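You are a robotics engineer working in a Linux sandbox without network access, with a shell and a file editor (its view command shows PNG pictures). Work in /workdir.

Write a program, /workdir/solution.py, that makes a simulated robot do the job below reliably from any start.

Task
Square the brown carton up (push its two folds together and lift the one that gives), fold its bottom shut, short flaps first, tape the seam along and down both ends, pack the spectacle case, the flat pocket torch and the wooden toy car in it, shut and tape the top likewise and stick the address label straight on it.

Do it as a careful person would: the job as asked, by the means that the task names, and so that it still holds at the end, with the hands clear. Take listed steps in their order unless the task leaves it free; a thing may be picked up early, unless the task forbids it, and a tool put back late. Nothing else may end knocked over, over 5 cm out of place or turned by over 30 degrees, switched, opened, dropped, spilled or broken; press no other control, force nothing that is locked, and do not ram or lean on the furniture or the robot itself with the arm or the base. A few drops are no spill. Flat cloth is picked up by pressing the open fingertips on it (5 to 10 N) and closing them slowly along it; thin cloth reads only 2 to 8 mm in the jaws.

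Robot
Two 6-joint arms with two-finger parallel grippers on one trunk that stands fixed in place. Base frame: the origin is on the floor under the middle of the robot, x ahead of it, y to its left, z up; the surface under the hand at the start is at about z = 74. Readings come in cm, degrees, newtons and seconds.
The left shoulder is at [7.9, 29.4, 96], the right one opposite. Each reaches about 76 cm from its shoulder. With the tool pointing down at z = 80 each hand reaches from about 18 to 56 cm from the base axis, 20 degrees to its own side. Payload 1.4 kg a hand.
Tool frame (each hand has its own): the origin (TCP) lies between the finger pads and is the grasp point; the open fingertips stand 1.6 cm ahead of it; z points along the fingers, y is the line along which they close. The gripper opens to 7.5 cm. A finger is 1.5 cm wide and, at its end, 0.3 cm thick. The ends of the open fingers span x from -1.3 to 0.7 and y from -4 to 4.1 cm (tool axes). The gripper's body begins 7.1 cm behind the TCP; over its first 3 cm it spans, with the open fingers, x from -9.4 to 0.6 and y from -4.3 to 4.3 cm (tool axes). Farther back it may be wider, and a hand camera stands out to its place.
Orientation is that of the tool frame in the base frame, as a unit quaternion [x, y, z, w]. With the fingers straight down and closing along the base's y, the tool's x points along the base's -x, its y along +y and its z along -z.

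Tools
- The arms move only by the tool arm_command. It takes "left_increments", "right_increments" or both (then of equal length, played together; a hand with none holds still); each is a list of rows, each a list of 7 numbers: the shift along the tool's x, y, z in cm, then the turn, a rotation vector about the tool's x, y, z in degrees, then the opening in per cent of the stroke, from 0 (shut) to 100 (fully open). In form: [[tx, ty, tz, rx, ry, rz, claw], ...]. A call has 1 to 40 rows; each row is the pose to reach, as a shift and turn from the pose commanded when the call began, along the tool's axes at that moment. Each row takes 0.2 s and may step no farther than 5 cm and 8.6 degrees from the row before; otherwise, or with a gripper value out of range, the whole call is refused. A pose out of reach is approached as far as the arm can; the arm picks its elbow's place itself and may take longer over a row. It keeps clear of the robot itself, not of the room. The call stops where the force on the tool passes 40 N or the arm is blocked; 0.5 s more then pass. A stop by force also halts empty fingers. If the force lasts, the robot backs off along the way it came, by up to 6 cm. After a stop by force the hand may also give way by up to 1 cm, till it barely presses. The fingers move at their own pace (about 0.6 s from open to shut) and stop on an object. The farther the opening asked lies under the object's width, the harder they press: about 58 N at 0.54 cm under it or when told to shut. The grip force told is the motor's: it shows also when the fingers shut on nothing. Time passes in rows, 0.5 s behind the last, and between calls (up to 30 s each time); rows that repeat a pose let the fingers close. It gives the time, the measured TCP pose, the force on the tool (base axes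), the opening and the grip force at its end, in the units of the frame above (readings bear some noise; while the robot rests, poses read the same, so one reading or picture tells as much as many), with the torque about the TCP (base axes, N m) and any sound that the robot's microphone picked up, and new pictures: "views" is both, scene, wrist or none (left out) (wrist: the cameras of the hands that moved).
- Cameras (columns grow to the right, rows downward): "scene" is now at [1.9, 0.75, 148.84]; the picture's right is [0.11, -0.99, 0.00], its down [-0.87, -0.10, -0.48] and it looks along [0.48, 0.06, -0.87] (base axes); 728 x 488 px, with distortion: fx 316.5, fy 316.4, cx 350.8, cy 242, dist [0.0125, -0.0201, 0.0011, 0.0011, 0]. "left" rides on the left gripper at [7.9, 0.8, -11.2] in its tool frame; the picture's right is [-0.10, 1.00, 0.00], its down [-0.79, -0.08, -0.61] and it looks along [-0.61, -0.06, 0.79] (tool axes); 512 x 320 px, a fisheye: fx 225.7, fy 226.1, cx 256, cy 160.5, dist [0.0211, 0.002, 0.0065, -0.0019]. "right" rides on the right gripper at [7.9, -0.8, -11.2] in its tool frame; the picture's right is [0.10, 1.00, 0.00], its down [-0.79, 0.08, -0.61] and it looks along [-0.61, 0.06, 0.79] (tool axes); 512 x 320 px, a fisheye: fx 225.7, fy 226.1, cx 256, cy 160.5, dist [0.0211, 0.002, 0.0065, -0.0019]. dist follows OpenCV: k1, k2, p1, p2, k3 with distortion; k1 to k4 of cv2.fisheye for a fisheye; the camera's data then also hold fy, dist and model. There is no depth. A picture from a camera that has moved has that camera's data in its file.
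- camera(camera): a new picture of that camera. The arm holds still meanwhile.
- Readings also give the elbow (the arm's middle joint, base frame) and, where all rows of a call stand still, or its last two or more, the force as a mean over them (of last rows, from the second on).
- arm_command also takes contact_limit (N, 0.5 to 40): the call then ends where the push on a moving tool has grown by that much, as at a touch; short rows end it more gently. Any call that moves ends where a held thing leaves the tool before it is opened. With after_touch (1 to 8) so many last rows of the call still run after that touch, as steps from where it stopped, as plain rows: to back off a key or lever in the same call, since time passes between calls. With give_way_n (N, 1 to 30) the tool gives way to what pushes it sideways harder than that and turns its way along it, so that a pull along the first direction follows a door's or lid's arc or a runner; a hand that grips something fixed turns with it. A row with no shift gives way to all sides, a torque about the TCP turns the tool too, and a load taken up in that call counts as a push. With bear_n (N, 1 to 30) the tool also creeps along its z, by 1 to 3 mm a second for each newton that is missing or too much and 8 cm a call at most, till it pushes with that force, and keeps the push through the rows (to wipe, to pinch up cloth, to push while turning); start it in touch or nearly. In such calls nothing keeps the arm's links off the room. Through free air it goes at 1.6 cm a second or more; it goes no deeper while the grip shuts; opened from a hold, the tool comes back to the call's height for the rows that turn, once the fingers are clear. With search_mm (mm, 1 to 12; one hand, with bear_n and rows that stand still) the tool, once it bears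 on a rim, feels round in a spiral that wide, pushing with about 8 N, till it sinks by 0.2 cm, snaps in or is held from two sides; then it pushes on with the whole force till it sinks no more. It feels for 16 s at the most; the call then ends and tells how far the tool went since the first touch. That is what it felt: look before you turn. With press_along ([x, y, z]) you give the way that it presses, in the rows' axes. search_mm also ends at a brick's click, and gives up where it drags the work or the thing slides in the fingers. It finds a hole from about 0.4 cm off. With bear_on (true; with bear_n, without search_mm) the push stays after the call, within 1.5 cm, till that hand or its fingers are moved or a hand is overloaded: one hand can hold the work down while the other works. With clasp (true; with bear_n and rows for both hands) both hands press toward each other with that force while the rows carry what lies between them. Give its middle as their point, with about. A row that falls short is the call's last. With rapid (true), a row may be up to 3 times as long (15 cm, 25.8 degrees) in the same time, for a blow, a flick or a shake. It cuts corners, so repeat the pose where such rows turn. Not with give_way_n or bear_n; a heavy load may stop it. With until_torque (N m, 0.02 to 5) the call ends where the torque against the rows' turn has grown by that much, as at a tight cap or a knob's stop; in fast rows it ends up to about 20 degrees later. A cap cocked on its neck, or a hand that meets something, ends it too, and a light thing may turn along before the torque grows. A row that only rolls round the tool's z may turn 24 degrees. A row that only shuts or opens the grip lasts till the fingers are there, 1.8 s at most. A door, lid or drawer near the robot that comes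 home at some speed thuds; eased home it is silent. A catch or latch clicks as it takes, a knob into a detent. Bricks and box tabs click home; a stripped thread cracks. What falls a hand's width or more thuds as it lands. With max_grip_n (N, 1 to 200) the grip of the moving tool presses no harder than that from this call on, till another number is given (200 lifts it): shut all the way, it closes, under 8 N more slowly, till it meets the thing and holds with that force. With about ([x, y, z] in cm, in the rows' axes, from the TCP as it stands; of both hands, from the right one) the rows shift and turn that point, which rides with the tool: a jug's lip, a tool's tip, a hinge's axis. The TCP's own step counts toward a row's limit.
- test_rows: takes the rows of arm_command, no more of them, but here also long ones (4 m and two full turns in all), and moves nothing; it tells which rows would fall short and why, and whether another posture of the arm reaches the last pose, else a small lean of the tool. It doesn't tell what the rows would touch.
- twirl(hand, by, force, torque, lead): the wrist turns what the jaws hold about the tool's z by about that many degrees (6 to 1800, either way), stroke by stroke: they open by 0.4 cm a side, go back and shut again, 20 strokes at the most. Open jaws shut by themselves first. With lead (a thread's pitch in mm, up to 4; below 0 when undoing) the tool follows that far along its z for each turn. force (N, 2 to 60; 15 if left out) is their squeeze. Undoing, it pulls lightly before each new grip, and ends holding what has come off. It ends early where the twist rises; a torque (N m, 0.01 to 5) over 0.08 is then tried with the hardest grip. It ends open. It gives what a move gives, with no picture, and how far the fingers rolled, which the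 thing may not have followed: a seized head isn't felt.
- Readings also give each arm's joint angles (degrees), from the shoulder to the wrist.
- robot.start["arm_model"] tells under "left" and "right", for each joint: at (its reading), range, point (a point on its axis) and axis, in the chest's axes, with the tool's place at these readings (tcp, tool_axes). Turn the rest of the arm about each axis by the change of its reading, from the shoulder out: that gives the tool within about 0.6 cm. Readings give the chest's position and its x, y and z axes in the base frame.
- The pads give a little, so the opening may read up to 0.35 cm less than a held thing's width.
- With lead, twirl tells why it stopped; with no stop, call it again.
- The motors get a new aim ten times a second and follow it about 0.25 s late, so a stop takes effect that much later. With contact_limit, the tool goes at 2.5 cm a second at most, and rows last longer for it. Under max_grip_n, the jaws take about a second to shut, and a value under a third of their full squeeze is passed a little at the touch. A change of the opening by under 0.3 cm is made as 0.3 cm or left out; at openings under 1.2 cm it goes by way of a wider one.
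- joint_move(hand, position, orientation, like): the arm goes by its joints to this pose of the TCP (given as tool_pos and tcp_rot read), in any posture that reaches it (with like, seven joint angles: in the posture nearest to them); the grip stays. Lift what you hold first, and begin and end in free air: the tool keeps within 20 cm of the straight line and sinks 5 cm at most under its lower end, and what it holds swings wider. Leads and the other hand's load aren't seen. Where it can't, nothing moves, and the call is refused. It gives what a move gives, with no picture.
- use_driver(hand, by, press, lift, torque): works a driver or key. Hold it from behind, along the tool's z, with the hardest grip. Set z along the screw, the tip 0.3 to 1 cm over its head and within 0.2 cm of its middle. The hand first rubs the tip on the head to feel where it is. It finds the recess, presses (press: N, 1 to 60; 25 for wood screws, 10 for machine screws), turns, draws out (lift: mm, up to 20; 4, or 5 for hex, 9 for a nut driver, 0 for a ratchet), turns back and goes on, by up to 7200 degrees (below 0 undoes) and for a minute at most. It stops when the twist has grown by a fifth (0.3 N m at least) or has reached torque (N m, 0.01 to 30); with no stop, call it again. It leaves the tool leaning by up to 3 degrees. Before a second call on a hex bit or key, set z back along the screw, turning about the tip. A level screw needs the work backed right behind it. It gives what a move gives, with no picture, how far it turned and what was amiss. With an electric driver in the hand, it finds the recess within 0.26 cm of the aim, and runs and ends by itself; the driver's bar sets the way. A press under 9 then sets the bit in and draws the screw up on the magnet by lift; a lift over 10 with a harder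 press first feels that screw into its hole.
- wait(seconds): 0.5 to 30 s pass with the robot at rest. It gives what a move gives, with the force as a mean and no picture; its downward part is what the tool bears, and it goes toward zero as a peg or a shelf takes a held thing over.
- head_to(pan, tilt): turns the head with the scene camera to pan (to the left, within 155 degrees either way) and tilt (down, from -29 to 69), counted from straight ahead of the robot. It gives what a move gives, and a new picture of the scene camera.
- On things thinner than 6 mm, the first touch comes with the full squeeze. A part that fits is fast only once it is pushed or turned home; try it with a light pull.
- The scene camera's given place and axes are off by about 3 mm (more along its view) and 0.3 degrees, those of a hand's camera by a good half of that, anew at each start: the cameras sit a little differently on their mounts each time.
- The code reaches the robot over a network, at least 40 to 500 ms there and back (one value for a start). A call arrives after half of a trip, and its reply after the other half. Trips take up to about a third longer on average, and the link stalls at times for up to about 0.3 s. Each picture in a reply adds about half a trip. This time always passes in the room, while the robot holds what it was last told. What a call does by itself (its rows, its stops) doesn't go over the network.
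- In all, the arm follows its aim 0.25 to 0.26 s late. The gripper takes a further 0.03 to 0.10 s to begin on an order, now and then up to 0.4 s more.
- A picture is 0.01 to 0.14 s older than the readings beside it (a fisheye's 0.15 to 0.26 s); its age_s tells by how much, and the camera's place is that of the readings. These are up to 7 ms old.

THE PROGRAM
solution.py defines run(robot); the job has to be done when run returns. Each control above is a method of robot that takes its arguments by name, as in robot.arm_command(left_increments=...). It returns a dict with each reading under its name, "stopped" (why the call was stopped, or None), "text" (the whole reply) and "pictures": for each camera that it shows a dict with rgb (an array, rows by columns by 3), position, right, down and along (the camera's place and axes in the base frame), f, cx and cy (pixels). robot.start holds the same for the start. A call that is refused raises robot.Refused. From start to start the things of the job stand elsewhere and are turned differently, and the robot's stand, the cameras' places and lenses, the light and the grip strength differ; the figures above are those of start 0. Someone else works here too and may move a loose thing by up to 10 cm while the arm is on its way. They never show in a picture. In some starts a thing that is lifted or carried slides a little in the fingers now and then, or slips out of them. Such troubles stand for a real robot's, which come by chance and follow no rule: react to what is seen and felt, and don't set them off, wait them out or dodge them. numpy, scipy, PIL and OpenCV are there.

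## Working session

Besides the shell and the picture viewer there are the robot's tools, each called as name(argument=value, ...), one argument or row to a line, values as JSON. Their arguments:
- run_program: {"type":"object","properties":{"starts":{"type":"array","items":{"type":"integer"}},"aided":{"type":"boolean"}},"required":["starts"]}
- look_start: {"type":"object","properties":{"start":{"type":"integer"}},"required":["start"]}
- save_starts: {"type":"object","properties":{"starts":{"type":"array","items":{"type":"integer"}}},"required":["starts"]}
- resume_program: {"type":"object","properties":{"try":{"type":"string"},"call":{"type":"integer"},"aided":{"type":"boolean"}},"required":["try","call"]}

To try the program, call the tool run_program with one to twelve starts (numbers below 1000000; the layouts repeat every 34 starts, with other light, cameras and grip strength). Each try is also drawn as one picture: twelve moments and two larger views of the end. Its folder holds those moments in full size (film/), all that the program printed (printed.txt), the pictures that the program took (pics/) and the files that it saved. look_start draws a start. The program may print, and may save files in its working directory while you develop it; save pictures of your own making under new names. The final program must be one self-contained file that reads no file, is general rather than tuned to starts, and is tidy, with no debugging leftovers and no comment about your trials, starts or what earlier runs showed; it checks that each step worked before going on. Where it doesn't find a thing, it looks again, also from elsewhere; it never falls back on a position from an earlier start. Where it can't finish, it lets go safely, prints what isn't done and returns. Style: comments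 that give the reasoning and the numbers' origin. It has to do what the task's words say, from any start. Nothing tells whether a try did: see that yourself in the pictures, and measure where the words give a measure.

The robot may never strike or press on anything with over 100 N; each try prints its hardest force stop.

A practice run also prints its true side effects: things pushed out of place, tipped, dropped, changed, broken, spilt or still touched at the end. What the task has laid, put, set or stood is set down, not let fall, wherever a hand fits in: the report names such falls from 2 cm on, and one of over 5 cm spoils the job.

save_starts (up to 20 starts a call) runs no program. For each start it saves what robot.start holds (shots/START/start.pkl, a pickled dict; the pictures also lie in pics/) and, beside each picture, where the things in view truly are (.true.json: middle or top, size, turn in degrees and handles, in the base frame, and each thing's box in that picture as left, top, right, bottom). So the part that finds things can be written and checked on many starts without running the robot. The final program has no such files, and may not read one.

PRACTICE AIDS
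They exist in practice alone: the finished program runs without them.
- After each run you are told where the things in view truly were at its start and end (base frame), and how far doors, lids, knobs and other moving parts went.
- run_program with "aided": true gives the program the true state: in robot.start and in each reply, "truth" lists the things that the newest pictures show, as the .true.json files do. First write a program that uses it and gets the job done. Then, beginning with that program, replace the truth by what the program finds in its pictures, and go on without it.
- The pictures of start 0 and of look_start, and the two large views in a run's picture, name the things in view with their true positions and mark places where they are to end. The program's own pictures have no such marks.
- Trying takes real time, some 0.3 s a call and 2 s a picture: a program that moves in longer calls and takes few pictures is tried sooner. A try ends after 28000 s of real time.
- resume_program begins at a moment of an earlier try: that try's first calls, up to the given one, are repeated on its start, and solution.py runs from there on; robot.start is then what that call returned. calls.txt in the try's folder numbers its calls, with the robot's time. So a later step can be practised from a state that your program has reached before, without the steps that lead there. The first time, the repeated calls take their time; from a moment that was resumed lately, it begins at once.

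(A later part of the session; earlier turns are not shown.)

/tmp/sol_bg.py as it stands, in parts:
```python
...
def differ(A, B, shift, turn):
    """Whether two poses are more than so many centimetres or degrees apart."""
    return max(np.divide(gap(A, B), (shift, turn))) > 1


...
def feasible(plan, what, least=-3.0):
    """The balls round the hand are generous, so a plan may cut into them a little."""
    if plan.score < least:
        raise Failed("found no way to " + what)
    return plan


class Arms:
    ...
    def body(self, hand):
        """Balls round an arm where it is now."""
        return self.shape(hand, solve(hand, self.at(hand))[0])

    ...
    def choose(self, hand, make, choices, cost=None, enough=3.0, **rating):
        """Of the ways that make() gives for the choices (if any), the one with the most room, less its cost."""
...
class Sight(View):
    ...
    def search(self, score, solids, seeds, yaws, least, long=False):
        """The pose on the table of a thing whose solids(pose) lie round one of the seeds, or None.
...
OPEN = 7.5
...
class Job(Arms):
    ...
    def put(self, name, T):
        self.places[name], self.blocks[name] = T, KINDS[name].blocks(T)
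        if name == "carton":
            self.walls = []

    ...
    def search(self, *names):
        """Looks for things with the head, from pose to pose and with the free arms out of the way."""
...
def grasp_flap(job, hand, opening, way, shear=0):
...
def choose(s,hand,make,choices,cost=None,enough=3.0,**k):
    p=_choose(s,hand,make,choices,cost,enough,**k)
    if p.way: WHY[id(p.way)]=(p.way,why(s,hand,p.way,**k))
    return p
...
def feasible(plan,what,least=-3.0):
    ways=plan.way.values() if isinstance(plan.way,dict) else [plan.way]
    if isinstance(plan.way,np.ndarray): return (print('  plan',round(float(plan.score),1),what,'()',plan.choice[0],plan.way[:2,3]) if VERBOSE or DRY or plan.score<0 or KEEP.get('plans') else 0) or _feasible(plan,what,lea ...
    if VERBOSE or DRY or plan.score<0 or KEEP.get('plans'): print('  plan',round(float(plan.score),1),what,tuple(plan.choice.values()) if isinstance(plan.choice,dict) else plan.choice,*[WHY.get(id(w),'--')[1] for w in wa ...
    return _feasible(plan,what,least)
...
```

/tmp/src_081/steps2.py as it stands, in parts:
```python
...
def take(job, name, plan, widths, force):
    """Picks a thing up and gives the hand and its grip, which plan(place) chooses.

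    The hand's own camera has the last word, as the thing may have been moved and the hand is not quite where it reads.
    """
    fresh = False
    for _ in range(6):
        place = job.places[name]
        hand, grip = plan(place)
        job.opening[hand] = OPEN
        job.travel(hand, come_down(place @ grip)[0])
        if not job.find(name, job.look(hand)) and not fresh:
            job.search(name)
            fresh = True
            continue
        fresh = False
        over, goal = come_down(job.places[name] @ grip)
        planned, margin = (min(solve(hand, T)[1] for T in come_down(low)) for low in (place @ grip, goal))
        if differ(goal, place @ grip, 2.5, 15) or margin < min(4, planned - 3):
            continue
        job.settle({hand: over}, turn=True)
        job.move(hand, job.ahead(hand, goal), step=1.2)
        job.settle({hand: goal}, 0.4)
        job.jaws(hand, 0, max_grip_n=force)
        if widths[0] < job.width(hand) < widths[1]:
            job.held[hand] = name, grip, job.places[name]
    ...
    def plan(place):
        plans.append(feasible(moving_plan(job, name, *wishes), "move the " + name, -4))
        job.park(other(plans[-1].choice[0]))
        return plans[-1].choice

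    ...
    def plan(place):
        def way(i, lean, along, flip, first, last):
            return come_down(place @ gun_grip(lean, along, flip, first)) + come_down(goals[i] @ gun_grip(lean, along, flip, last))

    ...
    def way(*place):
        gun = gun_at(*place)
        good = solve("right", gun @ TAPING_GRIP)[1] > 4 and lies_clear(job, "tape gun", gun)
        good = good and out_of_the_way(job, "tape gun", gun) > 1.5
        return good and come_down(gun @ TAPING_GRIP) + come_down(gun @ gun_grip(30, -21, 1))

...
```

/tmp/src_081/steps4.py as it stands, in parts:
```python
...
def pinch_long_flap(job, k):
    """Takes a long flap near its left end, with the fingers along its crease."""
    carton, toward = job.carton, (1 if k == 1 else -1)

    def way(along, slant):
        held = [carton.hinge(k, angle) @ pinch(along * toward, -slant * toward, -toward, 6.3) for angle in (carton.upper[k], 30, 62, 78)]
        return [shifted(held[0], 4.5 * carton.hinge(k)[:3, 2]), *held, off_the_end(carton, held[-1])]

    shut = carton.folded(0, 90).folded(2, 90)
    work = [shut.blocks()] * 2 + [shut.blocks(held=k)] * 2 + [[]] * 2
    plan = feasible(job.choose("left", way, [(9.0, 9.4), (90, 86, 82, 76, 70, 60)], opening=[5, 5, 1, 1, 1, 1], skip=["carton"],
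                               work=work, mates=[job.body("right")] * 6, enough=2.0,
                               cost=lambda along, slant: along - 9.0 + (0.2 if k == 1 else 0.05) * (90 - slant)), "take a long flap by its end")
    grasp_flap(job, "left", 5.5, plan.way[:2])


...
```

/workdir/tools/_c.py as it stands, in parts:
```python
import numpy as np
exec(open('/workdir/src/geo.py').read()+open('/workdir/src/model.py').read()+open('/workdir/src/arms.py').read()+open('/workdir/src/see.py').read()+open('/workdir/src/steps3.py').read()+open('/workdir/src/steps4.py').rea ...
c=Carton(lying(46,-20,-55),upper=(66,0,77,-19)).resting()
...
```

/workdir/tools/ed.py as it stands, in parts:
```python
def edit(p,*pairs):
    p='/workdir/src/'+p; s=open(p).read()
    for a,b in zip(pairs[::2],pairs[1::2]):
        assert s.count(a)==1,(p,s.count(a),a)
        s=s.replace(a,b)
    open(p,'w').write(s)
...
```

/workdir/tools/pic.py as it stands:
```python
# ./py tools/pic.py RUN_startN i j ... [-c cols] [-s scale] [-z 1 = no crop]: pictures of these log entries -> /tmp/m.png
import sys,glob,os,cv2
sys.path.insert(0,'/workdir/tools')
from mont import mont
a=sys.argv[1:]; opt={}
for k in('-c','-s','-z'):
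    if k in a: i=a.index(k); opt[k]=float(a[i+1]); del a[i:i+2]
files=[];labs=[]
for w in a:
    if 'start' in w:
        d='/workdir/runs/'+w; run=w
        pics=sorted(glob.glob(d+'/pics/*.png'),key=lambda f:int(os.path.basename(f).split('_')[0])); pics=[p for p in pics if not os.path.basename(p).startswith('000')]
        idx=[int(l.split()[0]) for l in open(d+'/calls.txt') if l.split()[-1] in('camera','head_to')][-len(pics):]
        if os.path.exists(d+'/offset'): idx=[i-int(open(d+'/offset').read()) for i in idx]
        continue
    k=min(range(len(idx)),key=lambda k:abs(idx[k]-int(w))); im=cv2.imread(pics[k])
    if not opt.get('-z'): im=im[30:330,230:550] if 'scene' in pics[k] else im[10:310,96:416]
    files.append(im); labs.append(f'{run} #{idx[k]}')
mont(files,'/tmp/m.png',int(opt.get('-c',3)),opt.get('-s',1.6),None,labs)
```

```bash
cd /workdir && cat src/steps1.py
```

```text
# ---------------------------------------------------------------- keeping track
# Both arms turned out to the sides, and head poses (pan, tilt). From the first, the whole table shows.
PARKED = {hand: chain(hand, vec(yaw, -5, 5, 80, 0, 0))[0] for hand, yaw in zip(HANDS, (82, -82))}
HEAD_POSES = [(-12, 58), (20, 55), (-40, 55), (-12, 40)]
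OPEN = 7.5
LOOSE = [*GOODS, "tape gun"]


class Job(Arms):
    """The arms, and what is known about the things on the table."""

    def __init__(self, robot):
        super().__init__(robot)
        self.places, self.colours, self.head = {}, {}, None
        self.held, self.packed = {}, set()  # by hand: a loose thing, the grip on it and where it was taken
        self.outline = self.carton = self.bench = self.gun_home = None
        self.label_grip, self.label_laid = None, False
        self.reserved = np.zeros((0, 4))  # balls round what the coming moves will sweep over

    def put(self, name, T):
        self.places[name], self.blocks[name] = T, KINDS[name].blocks(T)
        if name == "carton":
            self.walls = []

    def remove(self, name):
        self.places.pop(name, None)
        self.blocks.pop(name, None)

    def put_carton(self, carton):
        self.remove("carton")
        self.carton, self.blocks["carton"], self.walls = carton, carton.hull(), carton.blocks()

    def reserve(self, spheres=np.zeros((0, 4))):
        self.reserved = spheres[spheres[:, 2] - spheres[:, 3] < TABLE + 8]

    def others(self, *names):
        return [block for name, blocks in self.blocks.items() if name not in names for block in blocks]

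    def inside_edge(self, points):
        """How far the points all are within the table's edge."""
        return min(cv2.pointPolygonTest(self.outline, (float(p[0]), float(p[1])), True) for p in points)

    def pinching(self, hand):
        return CARD / 3 < self.width(hand) < 1

    def back_off(self, hand):
        """Draws a hand back along its fingers till it is clear of the carton, and in from a full stretch."""
        for _ in range(4):
            T = self.at(hand)
            goals = [shifted(drawn_back(T, 5.5), up * Z - inward * outward(hand, T)) for inward in (0, 1.5, 3) for up in (1.5, 0)]
            with contextlib.suppress(Stopped):
                self.move(hand, max(goals, key=lambda goal: min(5, solve(hand, goal)[1])), step=1.2)
            if room(self.body(hand), self.blocks.get("carton", ())) > 0:
                return

    def park(self, *hands):
        for hand in hands:
            if differ(self.aim[hand], self.at(hand), 2, 8):
                # The hand still bears on something.
                self.move(hand, shifted(self.at(hand), 5 * Z))
            if gap(self.aim[hand], PARKED[hand])[0] > 1:
                self.travel(hand, PARKED[hand])

    def look(self, camera="scene", head=HEAD_POSES[0]):
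        if camera == "scene" and head != self.head:
            reply, self.head = self.call("head_to", pan=head[0], tilt=head[1]), head
        else:
            reply = self.call("camera", camera=camera)
        pic = reply["pictures"][camera]
        colour = table_colour(pic["rgb"])
        if colour is not None:
            self.colours[camera] = colour
        if not self.colours:
            raise Failed("cannot see the table")
        colour = self.colours.get(camera, next(iter(self.colours.values())))
        return Sight(pic, colour, self.at(camera)[:3, 3] if camera in HANDS else None)

    def find(self, name, sight):
        """Looks for a thing where no other one is known to be. Tells whether it showed."""
        known = self.places.get(name)
        if sight.fisheye:
            allowed = sight.draw([prism(known, circle(0, 0, 32), 0, 0)]) > 0
        else:
            allowed = grown(sight.draw([prism(pose(TABLE * Z), self.outline[:, 0], 0, 0)]), 3)
        solids = [solid for n, T in self.places.items() if n != name for solid in KINDS[n].solids(T)]
        if solids:
            allowed &= ~grown(sight.draw(solids), 3)
        T = KINDS[name].find(sight, allowed)
        if T is not None:
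            # The goods are the same from either end: keep the end that was meant.
            turn = 180 if name in GOODS and known is not None and T[:3, 0] @ known[:3, 0] < 0 else 0
            self.put(name, T @ pose(0 * Z, rot(Z, turn)))
        return T is not None

    def review(self, sight):
        """Finds again the things that have been moved, so that the table shows where they lay. True if none has."""
        outlines = {name: sight.draw(KINDS[name].solids(T)) > 0 for name, T in self.places.items() if name in LOOSE}
        moved = [name for name, outline in outlines.items() if (outline & sight.mask("table")).sum() > 0.4 * outline.sum()]
        for name in moved:
            self.find(name, sight)
        return not moved

    def search(self, *names):
        """Looks for things with the head, from pose to pose and with the free arms out of the way."""
        self.park(*[hand for hand in HANDS if hand not in self.held])
        for head in HEAD_POSES:
            sight = self.look(head=head)
            if self.outline is None:
                self.outline = sight.table()
            names = [name for name in names if not self.find(name, sight)]
            if not names:
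                return
        raise Failed("cannot find the " + ", ".join(names))

    def printed(self, sight):
        """The leaflet's pixels. Its drawings have the card's colour."""
        return grown(sight.draw(KINDS["leaflet"].solids(self.places["leaflet"])), 2)

    def fit_carton(self, sight, guess, shear, around):
        """Fits the carton's place on the table, and its shear within so many degrees. None if it doesn't fit."""
        def model(x, y, yaw, more=0):
            return guess.but(shear=guess.shear + more).moved(vec(x, y, 0), yaw).resting()

        hidden = sight.behind(np.vstack([self.body(hand) for hand in HANDS]), 0.7) & ~sight.mask("table")
        # The goods and the label show amid the card.
        card = sight.mask("card", "tape")
        hidden |= sight.mask("red", "blue", "lime") | binary_fill_holes(card)
        if self.label_grip or self.label_laid:
            hidden |= grown(sight.mask("grey") & (sight.light > 0.1), 2) & ~sight.mask("table")
        score = np.where(card, ~self.printed(sight), -1.0 * ~hidden)
        shifts = np.linspace(-around, around, 2 * int(around / 2.5) + 1)
        shears = [(more,) for more in np.linspace(-shear, shear, 5)] if shear else [()]
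        starts = [(x, y, 0, *more) for x in shifts for y in shifts for more in shears]
        found, share, against = sight.fit(score, lambda *p: model(*p).panels(), starts, (2, 2, 8, 10)[:len(starts[0])])
        drawn = sight.draw(model(*found).panels())
        known = [solid for name, T in self.places.items() for solid in KINDS[name].solids(T)]
        beside = (sight.mask("card") & grown(drawn, 20) & ~grown(drawn | sight.draw(known), 2)).sum() / drawn.sum()
        bare = sight.mask("table")[drawn > 0].mean()
        if TRACE > 1: print("      fit %.2f %.2f %.3f %.3f" % (share, against, beside, bare))
        # Deep shade inside is not of the card's colour either, so a snug outline will also do.
        fits = against < 0.08 and beside < 0.06 or against < 0.25 and beside + bare < 0.06
        return model(*found) if share > 0.25 and fits else None

    def see_carton(self, guess, shear=0):
        """Looks for the carton near the guess and then up to 10 cm from it, each time from three head poses."""
        for around, head in itertools.product((1.5, 10), HEAD_POSES[:3]):
            sight = self.look(head=head)
            self.review(sight)
            carton = self.fit_carton(sight, guess, shear, around)
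            if carton:
                self.put_carton(carton)
                return carton
        return None


def footing(job, place, overhang):
    """How well the carton stands there: away from the feeder and the leaflet, and not farther over the table's edge."""
    body = Block(place @ pose(10 * Z), (LENGTH + 0.7, WIDTH + 0.7, 20))
    free = room(body.balls(), job.blocks["label"] + job.blocks["leaflet"])
    return min(free, 6) + 2 * min(job.inside_edge(corners(body)) + overhang, 0)


def choose_bench(job):
    """Where the carton is to stand for folding and packing.

    By the joints' ranges, both hands can pinch its flaps if its seam heads -57 degrees through (46, -23). Nearer to the
    robot, the seam has to be farther right and more across, or the left hand would meet the robot's stand.
    """
    def place(nearer, aside, turn):
        return lying(46 - nearer, -23 - 0.4 * nearer + aside, -57 - 1.3 * nearer + turn)

    def worth(nearer, aside, turn):
        return footing(job, place(nearer, aside, turn), -1) - 0.25 * abs(nearer) - 0.3 * abs(aside) - 0.2 * abs(turn)

    return place(*max(itertools.product(range(-3, 9), (-4, -2, 0, 2, 4), (-5, 0, 5)), key=lambda choice: worth(*choice)))


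def taping_place(job):
    """Around (42.5, -19.5) and with a heading of -48 degrees, the gun reaches both ends and the arms pass each other."""
    return max((lying(42.5 + x, -19.5 + y, -48) for x in (-2, 0, 1.5, 3) for y in (-3, 0, 2)),
               key=lambda T: footing(job, T, 2) - 0.5 * math.dist(T[:2, 3], (42.5, -19.5)))


def bench_room(job):
    """The part of the table that the carton takes up at the bench, with room for shearing it and for the tape gun."""
    return Block(job.bench @ pose(-1.5 * X), (41, 23, 40))
```

```bash
cd /workdir && cat > /tmp/p.py <<'E'
exec(open('/workdir/tools/ed.py').read())
edit('steps2.py','''    fresh = False
    for _ in range(6):
        place = job.places[name]
''','''    from_afar, fresh = job.places[name], False
    for _ in range(6):
        place = job.places[name]
''','''            job.search(name)
            fresh = True
            continue
''','''            job.search(name)
            moved, from_afar, fresh = differ(job.places[name], from_afar, 1, 5), job.places[name], True
            if not moved:
                job.put(name, place)
            continue
''')
edit('steps4.py','''    """Takes a long flap near its left end, with the fingers along its crease."""
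    carton, toward = job.carton, (1 if k == 1 else -1)
''','''    """Takes a long flap near its left end, with the fingers along its crease. The near one has been spread by a
    guessed angle, so the jaws come wider."""
    carton, toward, wide = (job.carton, 1, 5.5) if k == 1 else (job.carton, -1, OPEN)
''','''    plan = feasible(job.choose("left", way, [(9.0, 9.4), (90, 86, 82, 76, 70, 60)], opening=[5, 5, 1, 1, 1, 1], skip=["carton"],
                               work=work, mates=[job.body("right")] * 6, enough=2.0,
                               cost=lambda along, slant: along - 9.0 + (0.2 if k == 1 else 0.05) * (90 - slant)), "take a long flap by its end")
    grasp_flap(job, "left", 5.5, plan.way[:2])
''','''    plan = job.choose("left", way, [(9.0, 9.4), (90, 86, 82, 76, 70, 60)], opening=[wide - 0.5] * 2 + [1] * 4, skip=["carton"],
                      work=work, mates=[job.body("right")] * 6, enough=2.0,
                      cost=lambda along, slant: along - 9.0 + (0.2 if k == 1 else 0.05) * (90 - slant))
    grasp_flap(job, "left", wide, feasible(plan, "take a long flap by its end").way[:2])
''')
E
python3 /tmp/p.py; sleep 420; cat /tmp/dry_all.txt | cut -c1-200 | tail -60
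```

```text
(no output)
```

```bash
cd /workdir && ps aux | grep dry | head; cat tools/dry_bg.py | tail -40; cat src/steps5.py
```

```text
agent    25176  0.0  0.0   4320  2636 ?        S    23:10   0:00 grep dry
        def __getattr__(s,n): return lambda **k:dict(s.s)
    J=g['Job']; slid=[]; _sl=g['slide_carton']
    g['slide_carton']=lambda job,goal:(_sl(job,goal),slid.append(goal))
    def look(s,*a,**k): s.outline=F[n]['outline']; s.robot.calls+=1
    def find(s,name,sight):
        if name not in s.places: s.put(name,slid[-1] if name=='carton' and slid else F[n][NAMES.get(name,name)])
        return True
    def see_carton(s,guess,*a,**k):
        if k.get('shear')==23:
            if not opened: return None
            guess=g['on_its_side'](s.places['carton'],46)
        s.put_carton(guess); return guess
    opened=[]; _oc=g['open_carton']; g['open_carton']=lambda job,goal,*a:(opened.append((job.places['carton'],goal)),_oc(job,goal,*a))
    J.look,J.find,J.see_carton=look,find,see_carton
    if 'dry_patch' in g: g['dry_patch']()
    r=R(); out=io.StringIO(); t=time.time()
    with contextlib.redirect_stdout(out): g['run'](r)
    lines=out.getvalue().split('\n')
    if not any(a.startswith('-v') for a in sys.argv):
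        lim=float(os.environ.get('LIM',0.3))
        lines=[l for l in lines if l.startswith(('FAILED','  !!')) or l.startswith('  plan') and float(l.split()[1])<lim]
    b=g['JOB'][0].bench
    return f"{n}: t{r.s['t']:.0f} calls {r.calls} cpu {time.time()-t:.0f} bench {b[0,3]:.0f} {b[1,3]:.0f} {g['bearing'](b[:3,0]):.0f} moves {out.getvalue().count('== moved')}"+''.join(f" slid {T[0,3]:.0f} {T[1,3]:.0f} {g['bearing'](T[:3,0]):.0f}" for T in slid)+''.join(' open %d %d %d'%(A[0,3],A[1,3],g['bearing'](A[:3,0]))+(' -> %d %d %d'%(B[0,3],B[1,3],g['bearing'](B[:3,0])) if g['differ'](A,B,.1,1) else '') for A,B in opened)+''.join('\n   '+l.strip()[:170] for l in lines if l.strip())
os.chdir('/tmp')
ns=[int(a) for a in sys.argv[1:] if a[0]!='-'] or range(34)
from multiprocessing import Pool
import re,collections
agg=collections.OrderedDict(); heads=[]
with Pool(2) as p:
    for n,o in zip(ns,p.imap(one,ns)):
        if any(a.startswith('-v') for a in sys.argv): print(o,flush=True); continue
        L=o.split('\n'); heads.append(re.sub(r' calls \d+| bench| t\d+','',L[0]))
        for l in L[1:]:
            l=l.strip()
            if l.startswith('plan'): w=l.split(); key=' '.join(w[2:]).split(' (')[0]+' '+' '.join(re.findall(r'[lr] [a-zA-Z0-9/ =-]+@\d+',l.split(')')[-1])); key=re.sub(r'=-?\d+','',key); v=w[1]
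            elif l.startswith('!!'): w=l.split(); key='margin '+w[3]+' '+w[-1]; v=w[4]
            else: key=l.split(" ['")[0][:90]+' '+l.split(" ['")[-1][-50:]; v=''
            agg.setdefault(key,[]).append(f'{n}:{v}' if v else str(n))
if '-h' in sys.argv: print(' | '.join(heads))
for k,v in agg.items(): print(k,'=>',' '.join(v[:8]),f'(+{len(v)-8})' if len(v)>8 else '')


# ---------------------------------------------------------------- turning over
# Between two finger ends the carton swings as on an axle. This point of the end walls is about level with its centre of
# mass and nearer, so that the carton comes to hang with its far wall down once it is lifted by 5.5 cm.
AXLE, LIFT = vec(0, -4.2, -1.6), 8.0
CLASP = 14  # N; the fingers hold on card with a seventh of their push, and the carton weighs 1 N


def laid_over(carton, shift, turn=90):
    """The carton after such a turn and a shift, seen from its open end."""
    T = turned(carton.T, carton.seam, -turn, apply(carton.T, AXLE)) @ pose(0 * Z, rot(X, 180))
    return Carton(T, carton.shear, carton.lower, carton.upper).moved(shift).resting()


def clasp_plan(job, shift, skip=()):
    """The hands only shift, for the carton slides out between finger ends that turn. They keep out of its swing, and
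    touch it with a corner: a finger's end that lies flat on the wall would keep it from swinging."""
    carton = job.carton
    swing = Block(carton.T @ pose(AXLE + 4 * Z), (LENGTH + 2 * CARD, 28, 36))

    def way(hand, *slope):
        T, out = on_end_wall(carton, hand, AXLE, *slope), OUTWARD[hand] * carton.seam
        held = [T, shifted(T, LIFT * Z), shifted(T, shift + 0.8 * Z)]
        if abs(T[:3, 0] @ out) > 0.36 and all(solve(hand, squeezing(hand, H, -CLASP * out))[1] > 2 for H in held):
            return [shifted(T, 3 * out), *held, shifted(held[-1], 4 * out + 2 * Z)]

    return choose_clasp(job, way, (0, 30, -30, -45, 60, -60, 150, -150, 180),
                        lambda pitch, inward, roll: 3 * max(0, 0.55 - abs(cos(roll)) * cos(inward)),
                        work=[[swing]] * 3 + [laid_over(carton, shift).blocks()] * 2, skip=["carton", *skip])


def choose_lying_place(job, first=True):
    """How far to shift the carton so that it can be stood up again, were the loose things away. Reserves the room."""
    loose, best = ["tape gun", *GOODS], (-99, None, None)
    for along, across in sorted(itertools.product((0, -4, 4, 8), (0, 4, 8, 12)), key=lambda p: math.dist(p, (0, 4))):
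        shift = along * job.carton.seam + across * job.carton.across
        cartons = carton_way(job, laid_over(job.carton, shift), loose)
        spheres = np.vstack([filled(c.blocks()) for c in cartons[:-1]])
        score = min(room(spheres, job.others("carton", *loose) + TRUNK) - 0.5, job.inside_edge([cartons[0].middle]) - 7)
        plans = []
        for plan in (lambda: stand_plan(job, cartons, loose), lambda: clasp_plan(job, shift, loose)):
            if score > best[0]:
                plans.append(plan())
                score = min(score, plans[-1].score)
        if score > best[0]:
            ways = [("left", plans[0].way), *plans[1].way.items()]
            best = (score, shift, np.vstack([spheres, *[b for hand, way in ways for b in job.shapes(hand, way, 0)]]))
        if score > 0.5:
            break
    if best[0] < 0 and differ(job.carton.T, job.carton.but(T=job.bench).resting().T, 2, 5) and first:
        slide_to(job, job.bench, 2, 5)
        return choose_lying_place(job, False)
    if best[1] is None:
        raise Failed("found no place to turn the carton over")
    job.reserve(best[2])
    return best[1]


def tail_share(sight, carton):
    """How much of the tape on the left end shows where it would be."""
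    middle = vec(-LENGTH / 2 - CARD, 0, (1 if carton.upper is None else -1) * (HEIGHT / 2 - 1.8))
    return sight.mask("tape")[sight.draw([prism(carton.T @ pose(middle), oblong(0, 4), -1.8, 1.8)]) > 0].mean()


def see_which(job, *guesses):
    """Tells which way up the carton has come to rest. Its outlines are much alike, so the tape has the last word."""
    job.park(*HANDS)
    for head in HEAD_POSES[:3]:
        sight = job.look(head=head)
        fits = [job.fit_carton(sight, guess, 0, 7.5) for guess in guesses]
        shares = [tail_share(sight, carton) if carton else 0 for carton in fits]
        if TRACE: print("   which", shares)
        if max(shares) > 0.3:
            return job.put_carton(fits[np.argmax(shares)])
    raise Failed("lost sight of the carton")


def lay_over(job):
    """Lifts the carton between the hands till it has swung round, and lays it on its far wall."""
    shift = choose_lying_place(job)
    make_room(job)
    carton = job.carton
    try:
        carried = carry_clasped(job, feasible(clasp_plan(job, shift), "clasp the carton").way, CLASP)
    except Stopped:
        carried = True
        for hand in HANDS:
            job.back_off(hand)
    if carried:
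        job.blocks["carton"] += laid_over(carton, shift).hull()
        see_which(job, carton.moved(shift), laid_over(carton, shift), laid_over(carton, shift, 180))
    job.reserve()


def turn_over(job):
    """A quarter turn between the hands, and another one by a flap."""
    for _ in range(6):
        if job.carton.upper is None:
            lay_over(job)
    if job.carton.upper is None:
        raise Failed("the carton did not swing over")
    stand_up(job)
    if job.pinching("left"):
        steer(job, "left")
    else:
        slide_to(job, job.bench, 3, 7)
    spread_long_flaps(job)


# ---------------------------------------------------------------- packing
def in_carton(carton, along, across, height, tilt=0.0):
    """The hand pointing down into the carton with its camera toward the left end and its finger ends at that height over
    the bottom. It is 20.2 cm long, so it fits no other way. A tilt takes the finger ends toward the far wall."""
    p = carton.middle + along * carton.seam + across * carton.across + (height - HEIGHT / 2) * Z
    return tip_at(p, rot(carton.seam, tilt) @ frame(-Z, x=-carton.seam))


def packing_way(carton, across, height, tilt, ease):
    """The hand goes in with room on the fingers' side. Then it shifts till they touch the flap there, which leaves all
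    the spare 1.8 cm to the camera, whatever the errors. With the camera in, it shifts back, or the wrist's motor would
    land on that flap. Over the carton it leans as far as the arm's reach asks."""
    rim, low = HEIGHT + FLAP, max(height + 1, 5)
    return [in_carton(carton, -0.5, 0, rim + 3.5, ease), in_carton(carton, -0.5, 0, rim - 4, ease / 3),
            in_carton(carton, -0.5, 0, rim - 8.5), in_carton(carton, 2.0, 0, rim - 8.5),
            in_carton(carton, 1.6, across, rim - 9, tilt), in_carton(carton, 1.4, across, low, tilt),
            in_carton(carton, 0.2, across, low, tilt), in_carton(carton, 0.2, across, height + 1, tilt)]


# Where each thing goes: how far from the middle toward the far wall, on how high a bed, and the hand's tilt. The hand is
# too long to reach the carton's ends, so there are two lanes only and the torch lies on the case. The wrist's motor
# stands out toward the far flap, so that lane is nearer to the middle.
PACKING = {"spectacle case": (-3.6, 0, -5), "wooden toy car": (3.1, 0, 13), "flat pocket torch": (-3.4, 3.4, -2)}


def shows_inside(job, name):
    sight = job.look("right")
    mouth = prism(job.carton.T, oblong(LENGTH - 2, WIDTH - 2), -3, 0)
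    return np.count_nonzero(sight.mask(GOODS[name][0]) & (sight.draw([mouth]) > 0)) > 150


def within_reach(job, name, spare, least, place):
    """Whether the right hand can take a good there from straight above, as it has to for packing, with the least room
    given, and also so many spare centimetres farther out. Near full stretch, the arm sags and swings."""
    return any(score > least and solve("right", shifted(place @ grip, HOVER * Z + spare * outward("right", place)))[1] > 0
               for score, _, grip in good_grips(job, name, place, "right", upright=True))


def at_hand(job, name, least=0):
    return within_reach(job, name, 1.5, least, job.places[name])


def passing_on(job, name):
    """What a good's new spot has to be like, if the right hand cannot pack it from the old one."""
    return partial(within_reach, job, name, 2.5, 0.33), 0.15


def lies_inside(job, name):
    """Looks for a good that has been let go. The head sees it in the carton as if it lay on the table there."""
    if name not in job.places:
        job.search(name)
    if job.carton.hull()[0].distance(job.places[name][:3, 3] + Z) < 0:
        job.remove(name)
    return name not in job.places


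@again_if_missed
@again_if_lost
def pack_good(job, name):
    def grip(place):
        if not within_reach(job, name, 0, -1.8, place):
            raise Missed("cannot reach the " + name)
        return "right", good_grips(job, name, place, "right", upright=True)[0].way

    if lies_inside(job, name):
        return job.packed.add(name)
    # A good comes to lie a centimetre off its spot, so less room has to do once it has been moved.
    for least in (0, -1, -1.4):
        if not at_hand(job, name, least):
            move_good(job, name, *passing_on(job, name))
    job.park("left")
    take_good(job, name, grip)
    across, bed, tilt = PACKING[name]
    for _ in range(4):
        plan = feasible(job.choose("right", lambda ease: packing_way(job.carton, across, bed + 1.3, tilt, ease), [range(0, 31, 6)],
                                   cost=lambda ease: 0.04 * ease, enough=2.0, opening=job.width("right"), skip=["carton"]),
                        "reach into the carton")
        job.travel("right", plan.way[0], step=3, turn=6)
        if still_there(job):
            break
    job.settle({"right": plan.way[0]}, turn=True)
    job.move("right", *[job.ahead("right", T) for T in plan.way[1:3]], step=1.5, turn=4)
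    job.move("right", *[job.ahead("right", T) for T in plan.way[3:]], step=1.2, turn=4)
    job.feel(["right"], -Z, farthest=2.2)
    let_go(job, "right", job.width("right") + (1.0 if name != "wooden toy car" else 1.4), 0)
    out = in_carton(job.carton, 0.8, across, 9, tilt), in_carton(job.carton, 1.2, 0, 11), *plan.way[1::-1]
    job.move("right", *out, step=1.5, turn=4)
    if not shows_inside(job, name):
        raise Missed("the %s does not show in the carton" % name)
    job.packed.add(name)


def pack(job):
    """The car may go in at any time, so it goes first if it lies at hand or where the others have to be passed on."""
    case, car, torch = PACKING
    for name in (case, torch, car):
        for blocking in (car, torch):
            if name not in job.places or at_hand(job, name) or moving_plan(job, name, *passing_on(job, name)).score > -1.5:
                break
            if blocking == car and car in job.places:
                pack_good(job, car)
            elif blocking == torch != name:
                move_good(job, torch, lambda place: place[1, 3] > 22)
        if name not in job.packed:
            pack_good(job, name)
```

```bash
cd /workdir && for i in $(seq 50); do pgrep -f dry_bg >/dev/null || break; sleep 10; done; cat /tmp/dry_all.txt | cut -c1-260 | tail -70
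```

```text
0: cpu 24 46 -23 -57 moves 6 open 37 -19 -89 -> 41 -30 -119 | 1: cpu 28 46 -23 -57 moves 6 open 50 -17 -82 -> 50 -18 -100 | 2: cpu 93 46 -23 -57 moves 5 slid 47 -34 -110 open 47 -34 -110 | 3: cpu 27 46 -23 -57 moves 4 open 46 -24 -89 -> 41 -30 -119 | 4: cpu 21
move the flat pocket torch None -  => 5:-99.0 
FAILED Failed('found no way to move the flat pocket torch') 1364', 'take_good:1314', 'take:1239', 'plan:1360'] => 5 
reach the carton's folds l label@7 r q3@0 => 6:-1.0 
stand the carton up l work11/ball23@2 => 6:-0.3 
move the wooden toy car  => 8:-1.6 
reach the carton's folds l label@7 r tape gun@1 => 9:-1.1 
stand the carton up l own@0 => 9:-0.5 
take a long flap by its end l own@4 => 9:-0.5 12:-4.9 
take a long flap by its end l work3/ball8@3 => 9:-0.1 25:-0.1 
stand the carton up l work6/ball23@8 => 12:-1.0 
hold the short flaps r work10/ball38@3 => 12:-0.1 
FAILED Failed('found no way to take a long flap by its end') 94', 'shut_far_flap:2259', 'pinch_long_flap:2108'] => 12 
margin left squeeze => 22:-7.8 
slide the carton l label@5 r reach@0 => 25:-1.5 
reach the carton's folds l own@1 r own@5 => 31:-0.5 
move the flat pocket torch  => 32:-1.9 
reach the carton's folds l own@1 r q3@0 => 33:-0.4 
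```

```bash
cd /workdir && head -1 /tmp/dry_all.txt | tr '|' '\n' | cut -c1-110; grep -n "def own_room" -B3 -A16 src/model.py; grep -n "^TRUNK" -B3 -A6 src/model.py; ./py tools/pic.py 081_start46 1 081_start39 1 081_start43 1 -z 1 -c 2 -s 1
```

```text
0: cpu 24 46 -23 -57 moves 6 open 37 -19 -89 -> 41 -30 -119 
 1: cpu 28 46 -23 -57 moves 6 open 50 -17 -82 -> 50 -18 -100 
 2: cpu 93 46 -23 -57 moves 5 slid 47 -34 -110 open 47 -34 -110 
 3: cpu 27 46 -23 -57 moves 4 open 46 -24 -89 -> 41 -30 -119 
 4: cpu 21 46 -23 -57 moves 3 open 37 -29 -87 -> 41 -30 -119 
 5: cpu 20 46 -23 -57 moves 5 open 52 -24 -85 -> 50 -22 -100 
 6: cpu 66 46 -23 -57 moves 6 open 36 -26 -94 -> 44 -30 -110 
 7: cpu 39 46 -23 -57 moves 6 slid 50 -22 -100 open 50 -22 -100 
 8: cpu 26 47 -23 -56 moves 7 open 52 -24 -88 
 9: cpu 71 41 -25 -64 moves 6 open 34 -17 -87 -> 47 -14 -100 
 10: cpu 20 46 -23 -57 moves 6 open 50 -27 -111 
 11: cpu 21 46 -23 -57 moves 7 open 50 -25 -108 
 12: cpu 45 38 -26 -67 moves 7 open 37 -21 -73 -> 38 -4 -119 
 13: cpu 28 46 -23 -57 moves 5 open 52 -31 -85 -> 44 -30 -119 
 14: cpu 28 47 -23 -56 moves 5 open 50 -21 -95 
 15: cpu 21 46 -23 -57 moves 6 open 37 -31 -109 -> 41 -30 -119 
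 16: cpu 21 46 -23 -57 moves 6 open 52 -30 -101 
 17: cpu 27 46 -23 -57 moves 5 slid 41 -30 -120 open 41 -30 -119 
 18: cpu 39 47 -23 -56 moves 5 open 54 -24 -78 -> 50 -22 -100 
 19: cpu 27 46 -23 -57 moves 5 open 44 -17 -62 -> 50 -18 -100 
 20: cpu 27 46 -23 -57 moves 5 open 50 -18 -66 -> 50 -18 -100 
 21: cpu 111 46 -23 -57 moves 5 slid 41 -30 -120 open 41 -30 -119 
 22: cpu 74 43 -24 -61 moves 9 open 35 -35 -85 -> 41 -2 -119 
 23: cpu 25 46 -23 -57 moves 5 open 39 -36 -84 -> 41 -34 -119 
 24: cpu 22 46 -23 -57 moves 6 open 52 -24 -89 
 25: cpu 98 42 -25 -62 moves 7 slid 44 -22 -100 open 44 -22 -100 -> 41 -30 -119 
 26: cpu 41 46 -23 -57 moves 6 open 47 -31 -74 -> 47 -30 -110 
 27: cpu 31 46 -23 -57 moves 5 open 46 -23 -83 -> 41 -30 -119 
 28: cpu 30 45 -23 -58 moves 6 open 37 -17 -82 -> 41 -30 -119 
 29: cpu 34 46 -23 -57 moves 4 slid 41 -30 -120 open 41 -30 -119 
 30: cpu 26 46 -23 -57 moves 6 open 36 -31 -96 -> 41 -30 -119 
 31: cpu 65 44 -24 -60 moves 3 open 39 -21 -83 -> 38 -34 -130 
 32: cpu 34 46 -23 -57 moves 7 open 51 -30 -86 -> 44 -30 -119 
 33: cpu 61 43 -24 -61 moves 4 open 34 -28 -84 -> 41 -26 -119
72-    return (np.linalg.norm(a[:, None, :3] - b[None, :, :3], axis=-1) - a[:, None, 3] - b[None, :, 3] - kept).min()
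73-
74-
75:def own_room(hand, b):
76-    """Distance of the hand and forearm from the trunk, and of the hand from the arm's own shoulder and upper arm.
77-    The forearm's square edges stand out of its balls."""
78-    own = np.vstack([b[-2:], [[*BASE[hand], 6.0]]])
79-    return min(room(b[:-2], TRUNK), room(b[-5:-2], TRUNK) - 1.8, apart(b[:-6], own))
80-
81-
82-# The carton's inner sizes, the length of its flaps and the card's thickness. The creases of the
83-# short flaps lie one card lower than those of the long ones, which are to lie on top.
84-LENGTH, WIDTH, HEIGHT, FLAP, CARD = 22.0, 16.0, 10.1, 8.0, 0.35
85-
86-
87-class Carton:
88-    """The carton: x runs along the seam and z toward the end that is worked on.
89-
90-    Its sides are counted round z from +x on, so that 0 and 2 are the short ones. The flaps' angles
91-    are 0 when open and 90 when shut; None stands for an end that is taped or of no interest.
29-
30-# The stand with the plate that carries the arms, and the mast of the head. They are measured in the scene picture;
31-# the robot keeps another 1.8 cm round the stand.
32:TRUNK = [Block(pose([4.3, 0, 71.3]), (24, 86, 40)), Block(pose([-3, 0, 120]), (8, 8, 62))]
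33-
34-# Balls (x, y, z, radius) that cover a finger, with y counted from its pad, and the rest of a hand.
35-FINGER = np.array([[0.3, 0.15, 1.35, 0.25], [-1, 0.15, 1.35, 0.25], [0.1, 0.5, -1.5, 0.5], [-3.1, 0.5, -1.5, 0.5],
36-                   [-1.5, 0.5, -1.5, 0.5], *([x, 0.7, -3.1, 0.7] for x in (-0.1, -1.9, -3.7, -5.5)),
37-                   *([x, 1.0, -4.8, 1.0] for x in (-0.3, -2.3, -4.4, -6.4)), [-8.4, 1.0, -5.2, 1.0]])
38-FINGER_ENDS = [i + first for first in (0, len(FINGER)) for i in range(3)]
```

View /tmp/m.png

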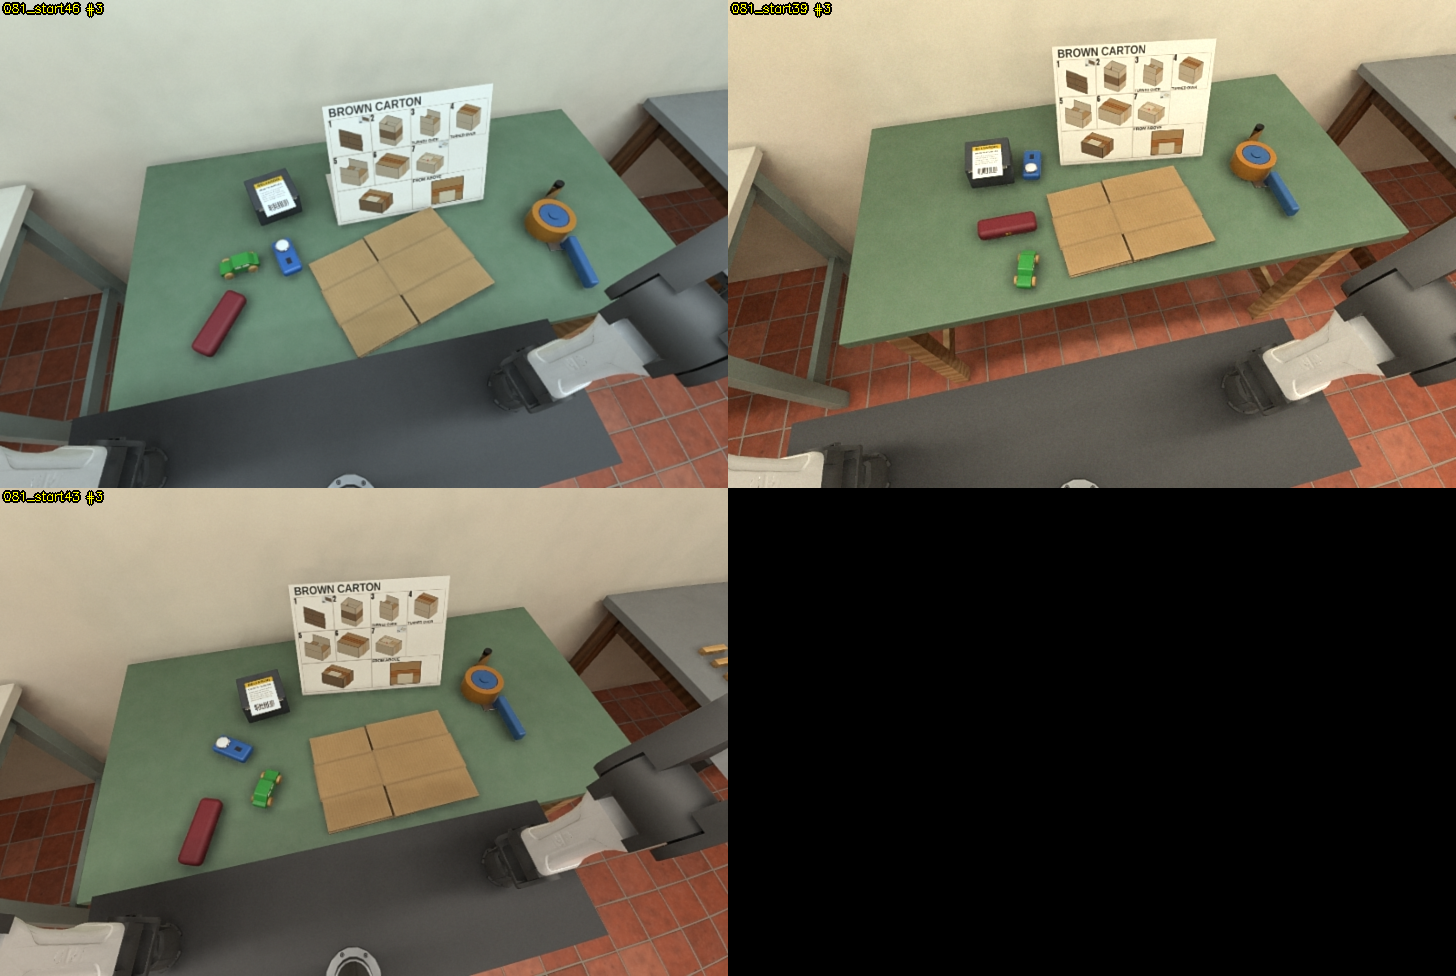

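```bash
cd /workdir && sed -n 38,74p src/model.py; ./build e40 >/dev/null; LIM=0.6 ./py tools/dry.py 12 9 | cut -c1-220; grep -n "own\b\|own=" runs/081_start39/printed.txt | head
```

```text
FINGER_ENDS = [i + first for first in (0, len(FINGER)) for i in range(3)]
PALM = np.array([[x, y, -8.3, 1.4] for x in (-0.6, -4.4, -8.2) for y in (-3.1, 0, 3.1)]
                + [[-4.4, 0, -12.5, 3.6], [-4.4, 0, -16.6, 4.0], [3, 0, -11.8, 1.0], [8.2, 0, -11.8, 2.4]])


def balls(hand, q, opening=0.0):
    """Balls that cover the hand and the arm, in the base frame."""
    T, joints = chain(hand, q)
    finger = FINGER + vec(0, opening / 2, 0, 0)
    local = np.vstack([finger, finger * vec(1, -1, 1, 1), PALM])
    shoulder, elbow, wrist = joints[:3]
    motor = joints[3] + 7 * rot(Z, q[0]) @ rot(Y, sum(q[1:4])) @ Z
    arm = [[*motor, 3.3], [*wrist, 4.5], [*elbow, 5.5]] + [[*(elbow + (wrist - elbow) * t), 4.5] for t in (0.25, 0.5, 0.75)]
    arm += [[*(shoulder + (elbow - shoulder) * t), 4.0] for t in (0.5, 0.75)]
    return np.vstack([np.column_stack([apply(T, local[:, :3]), local[:, 3]]), arm])


def room(b, blocks):
    """Least distance between balls and blocks."""
    return min([(k.distance(b[:, :3]) - b[:, 3]).min() for k in blocks], default=99.0)


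def apart(a, b):
    """Least distance between two sets of balls."""
    return (np.linalg.norm(a[:, None, :3] - b[None, :, :3], axis=-1) - a[:, None, 3] - b[None, :, 3]).min()


def between(a, b):
    """Room between two arms, less what the robot itself keeps: 1.5 cm, and 4.8 round an elbow and a square forearm.

    The last 49 balls are the arm's own; any before them cover what it holds, of which the robot knows nothing.
    """
    kept = np.full((len(a), len(b)), 1.5)
    kept[-6:-2, -49:] = kept[-49:, -6:-2] = 4.8
    return (np.linalg.norm(a[:, None, :3] - b[None, :, :3], axis=-1) - a[:, None, 3] - b[None, :, 3] - kept).min()


reach the carton's folds l own@0 r own@5 => 12:0.1 
stand the carton up l work6/ball23@8 => 12:-1.0 
take a long flap r q3@0 => 12:0.4 
hold the short flaps r work10/ball38@3 => 12:-0.1 
clasp the carton l own@0 r work0/ball44@1 => 12:0.1 9:0.1 
take a long flap by its end l own@4 => 12:-4.9 9:-0.5 
FAILED Failed('found no way to take a long flap by its end') 97', 'shut_far_flap:2262', 'pinch_long_flap:2114'] => 12 
reach the carton's folds l label@7 r tape gun@1 => 9:-1.1 
stand the carton up l own@0 => 9:-0.5 
hold the short flaps r q5@2 => 9:-0.0 9:-0.0 
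take a long flap by its end l work3/ball8@3 => 9:-0.1 
26:  plan -0.0 stand the carton up (5, 3, -65, 6.2) l own@0=0.2
41:  plan -0.2 stand the carton up (5, 5, -65, 6.2) l own@0=0.0
```

```bash
cd /workdir && cat tools/st.py | head -40; sed -n 1,40p tools/dry.py
```

```text
# exec(open('tools/st.py').read()); job=load('063','lay_gun_down')
import pickle,glob
exec(open('/workdir/solution.py').read().split("RESUME='")[0].split("RESUME=b")[0])
def load(run,tag=None):
    d=sorted(glob.glob(f'/workdir/runs/{run}*'))[0]; L=pickle.load(open(d+'/log.pkl','rb'))
    if tag is None: i=len(L)-1
    elif isinstance(tag,int): i=tag
    else: i=[j for j,l in enumerate(L) if l.get('tag')==tag][-1]
    snap=[l['job'] for l in L[:i+1] if 'job' in l][-1]
    class R: start=[l for l in L[:i+1] if 'left_tool_pos' in l][-1]
    job=Job(R); j,k=pickle.loads(snap); vars(job).update(unplain(j)); return job
def sight_at(run,i,cam='scene'):
    import json
    d=sorted(glob.glob(f'/workdir/runs/{run}*'))[0]; pics=[p for p in sorted(glob.glob(d+'/pics/*.png'),key=lambda f:int(os.path.basename(f).split('_')[0])) if not os.path.basename(p).startswith('000')]
    idx=[int(l.split()[0]) for l in open(d+'/calls.txt') if l.split()[-1] in('camera','head_to')][-len(pics):]
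    p=min((abs(k-i),p) for k,p in zip(idx,pics) if cam in os.path.basename(p))[1]
    j=json.load(open(p[:-4]+'.json')); j['rgb']=cv2.imread(p)[...,::-1].copy(); c=table_colour(j['rgb'])
    return Sight(j,c if c is not None else load(run,i).colours['scene'],None if cam=='scene' else load(run,i).at(cam)[:3,3])
# offline run of solution.py with a perfect robot and perception: ./py tools/dry.py [-v] layouts...
import sys,pickle,glob,os,copy,time,io,contextlib,numpy as np
from scipy.spatial.transform import Rotation as Rot
F=pickle.load(open('/workdir/view/found.pkl','rb')); src=open('/workdir/solution.py').read()
st0=pickle.load(open(glob.glob('/workdir/runs/040_start0/log.pkl')[0],'rb'))[0]
NAMES={'carton':'brown carton','tape gun':'blue tape gun','leaflet':'carton leaflet','label':'address label'}
def one(n):
    g={}; exec(src,g); g['DRY']=True; g['VERBOSE']='-vv' in sys.argv
    class R:
        class Refused(Exception): pass
        def __init__(s): s.s={k:v for k,v in st0.items() if k not in('pictures','truth')}; s.s['text']=''; s.s['stopped']=None; s.start=dict(s.s); s.calls=0; s.shut={}
        def arm_command(s,**k):
            job=g['JOB'][0]; s.calls+=1
            for h in('left','right'):
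                rows=k.get(h+'_increments')
                if rows:
                    r=rows[-1]; T=job.aim[h]@g['pose'](r[:3],g['from_rotvec'](r[3:6])); m=len(rows); last=np.eye(4)
                    for row in rows:
                        M=g['pose'](row[:3],g['from_rotvec'](row[3:6])); d,a=g['gap'](last,M); last=M; assert d<=5 and a<=8.6,(d,a)
                    s.s[h+'_tool_pos']=list(T[:3,3]); s.s[h+'_tcp_rot']=list(Rot.from_matrix(T[:3,:3]).as_quat())
                    f=sys._getframe(); w=0.0
                    while f:
                        if f.f_code.co_name=='take': w=sum(f.f_locals['widths'])/2
                        if f.f_code.co_name=='take_label': w=.03
                        if f.f_code.co_name=='grasp_flap': w=.3
                        f=f.f_back
                    s.s[h+'_grip_width']=r[6]*.075 if r[6] else (s.s[h+'_grip_width'] if s.shut.get(h) else w); s.shut[h]=not r[6]
            s.s['t']+=m*.2+.8; return dict(s.s)
        def __getattr__(s,n): return lambda **k:dict(s.s)
    J=g['Job']; slid=[]; _sl=g['slide_carton']
    g['slide_carton']=lambda job,goal:(_sl(job,goal),slid.append(goal))
    def look(s,*a,**k): s.outline=F[n]['outline']; s.robot.calls+=1
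    def find(s,name,sight):
        if name not in s.places: s.put(name,slid[-1] if name=='carton' and slid else F[n][NAMES.get(name,name)])
        return True
    def see_carton(s,guess,*a,**k):
        if k.get('shear')==23:
            if not opened: return None
            guess=g['on_its_side'](s.places['carton'],46)
        s.put_carton(guess); return guess
```

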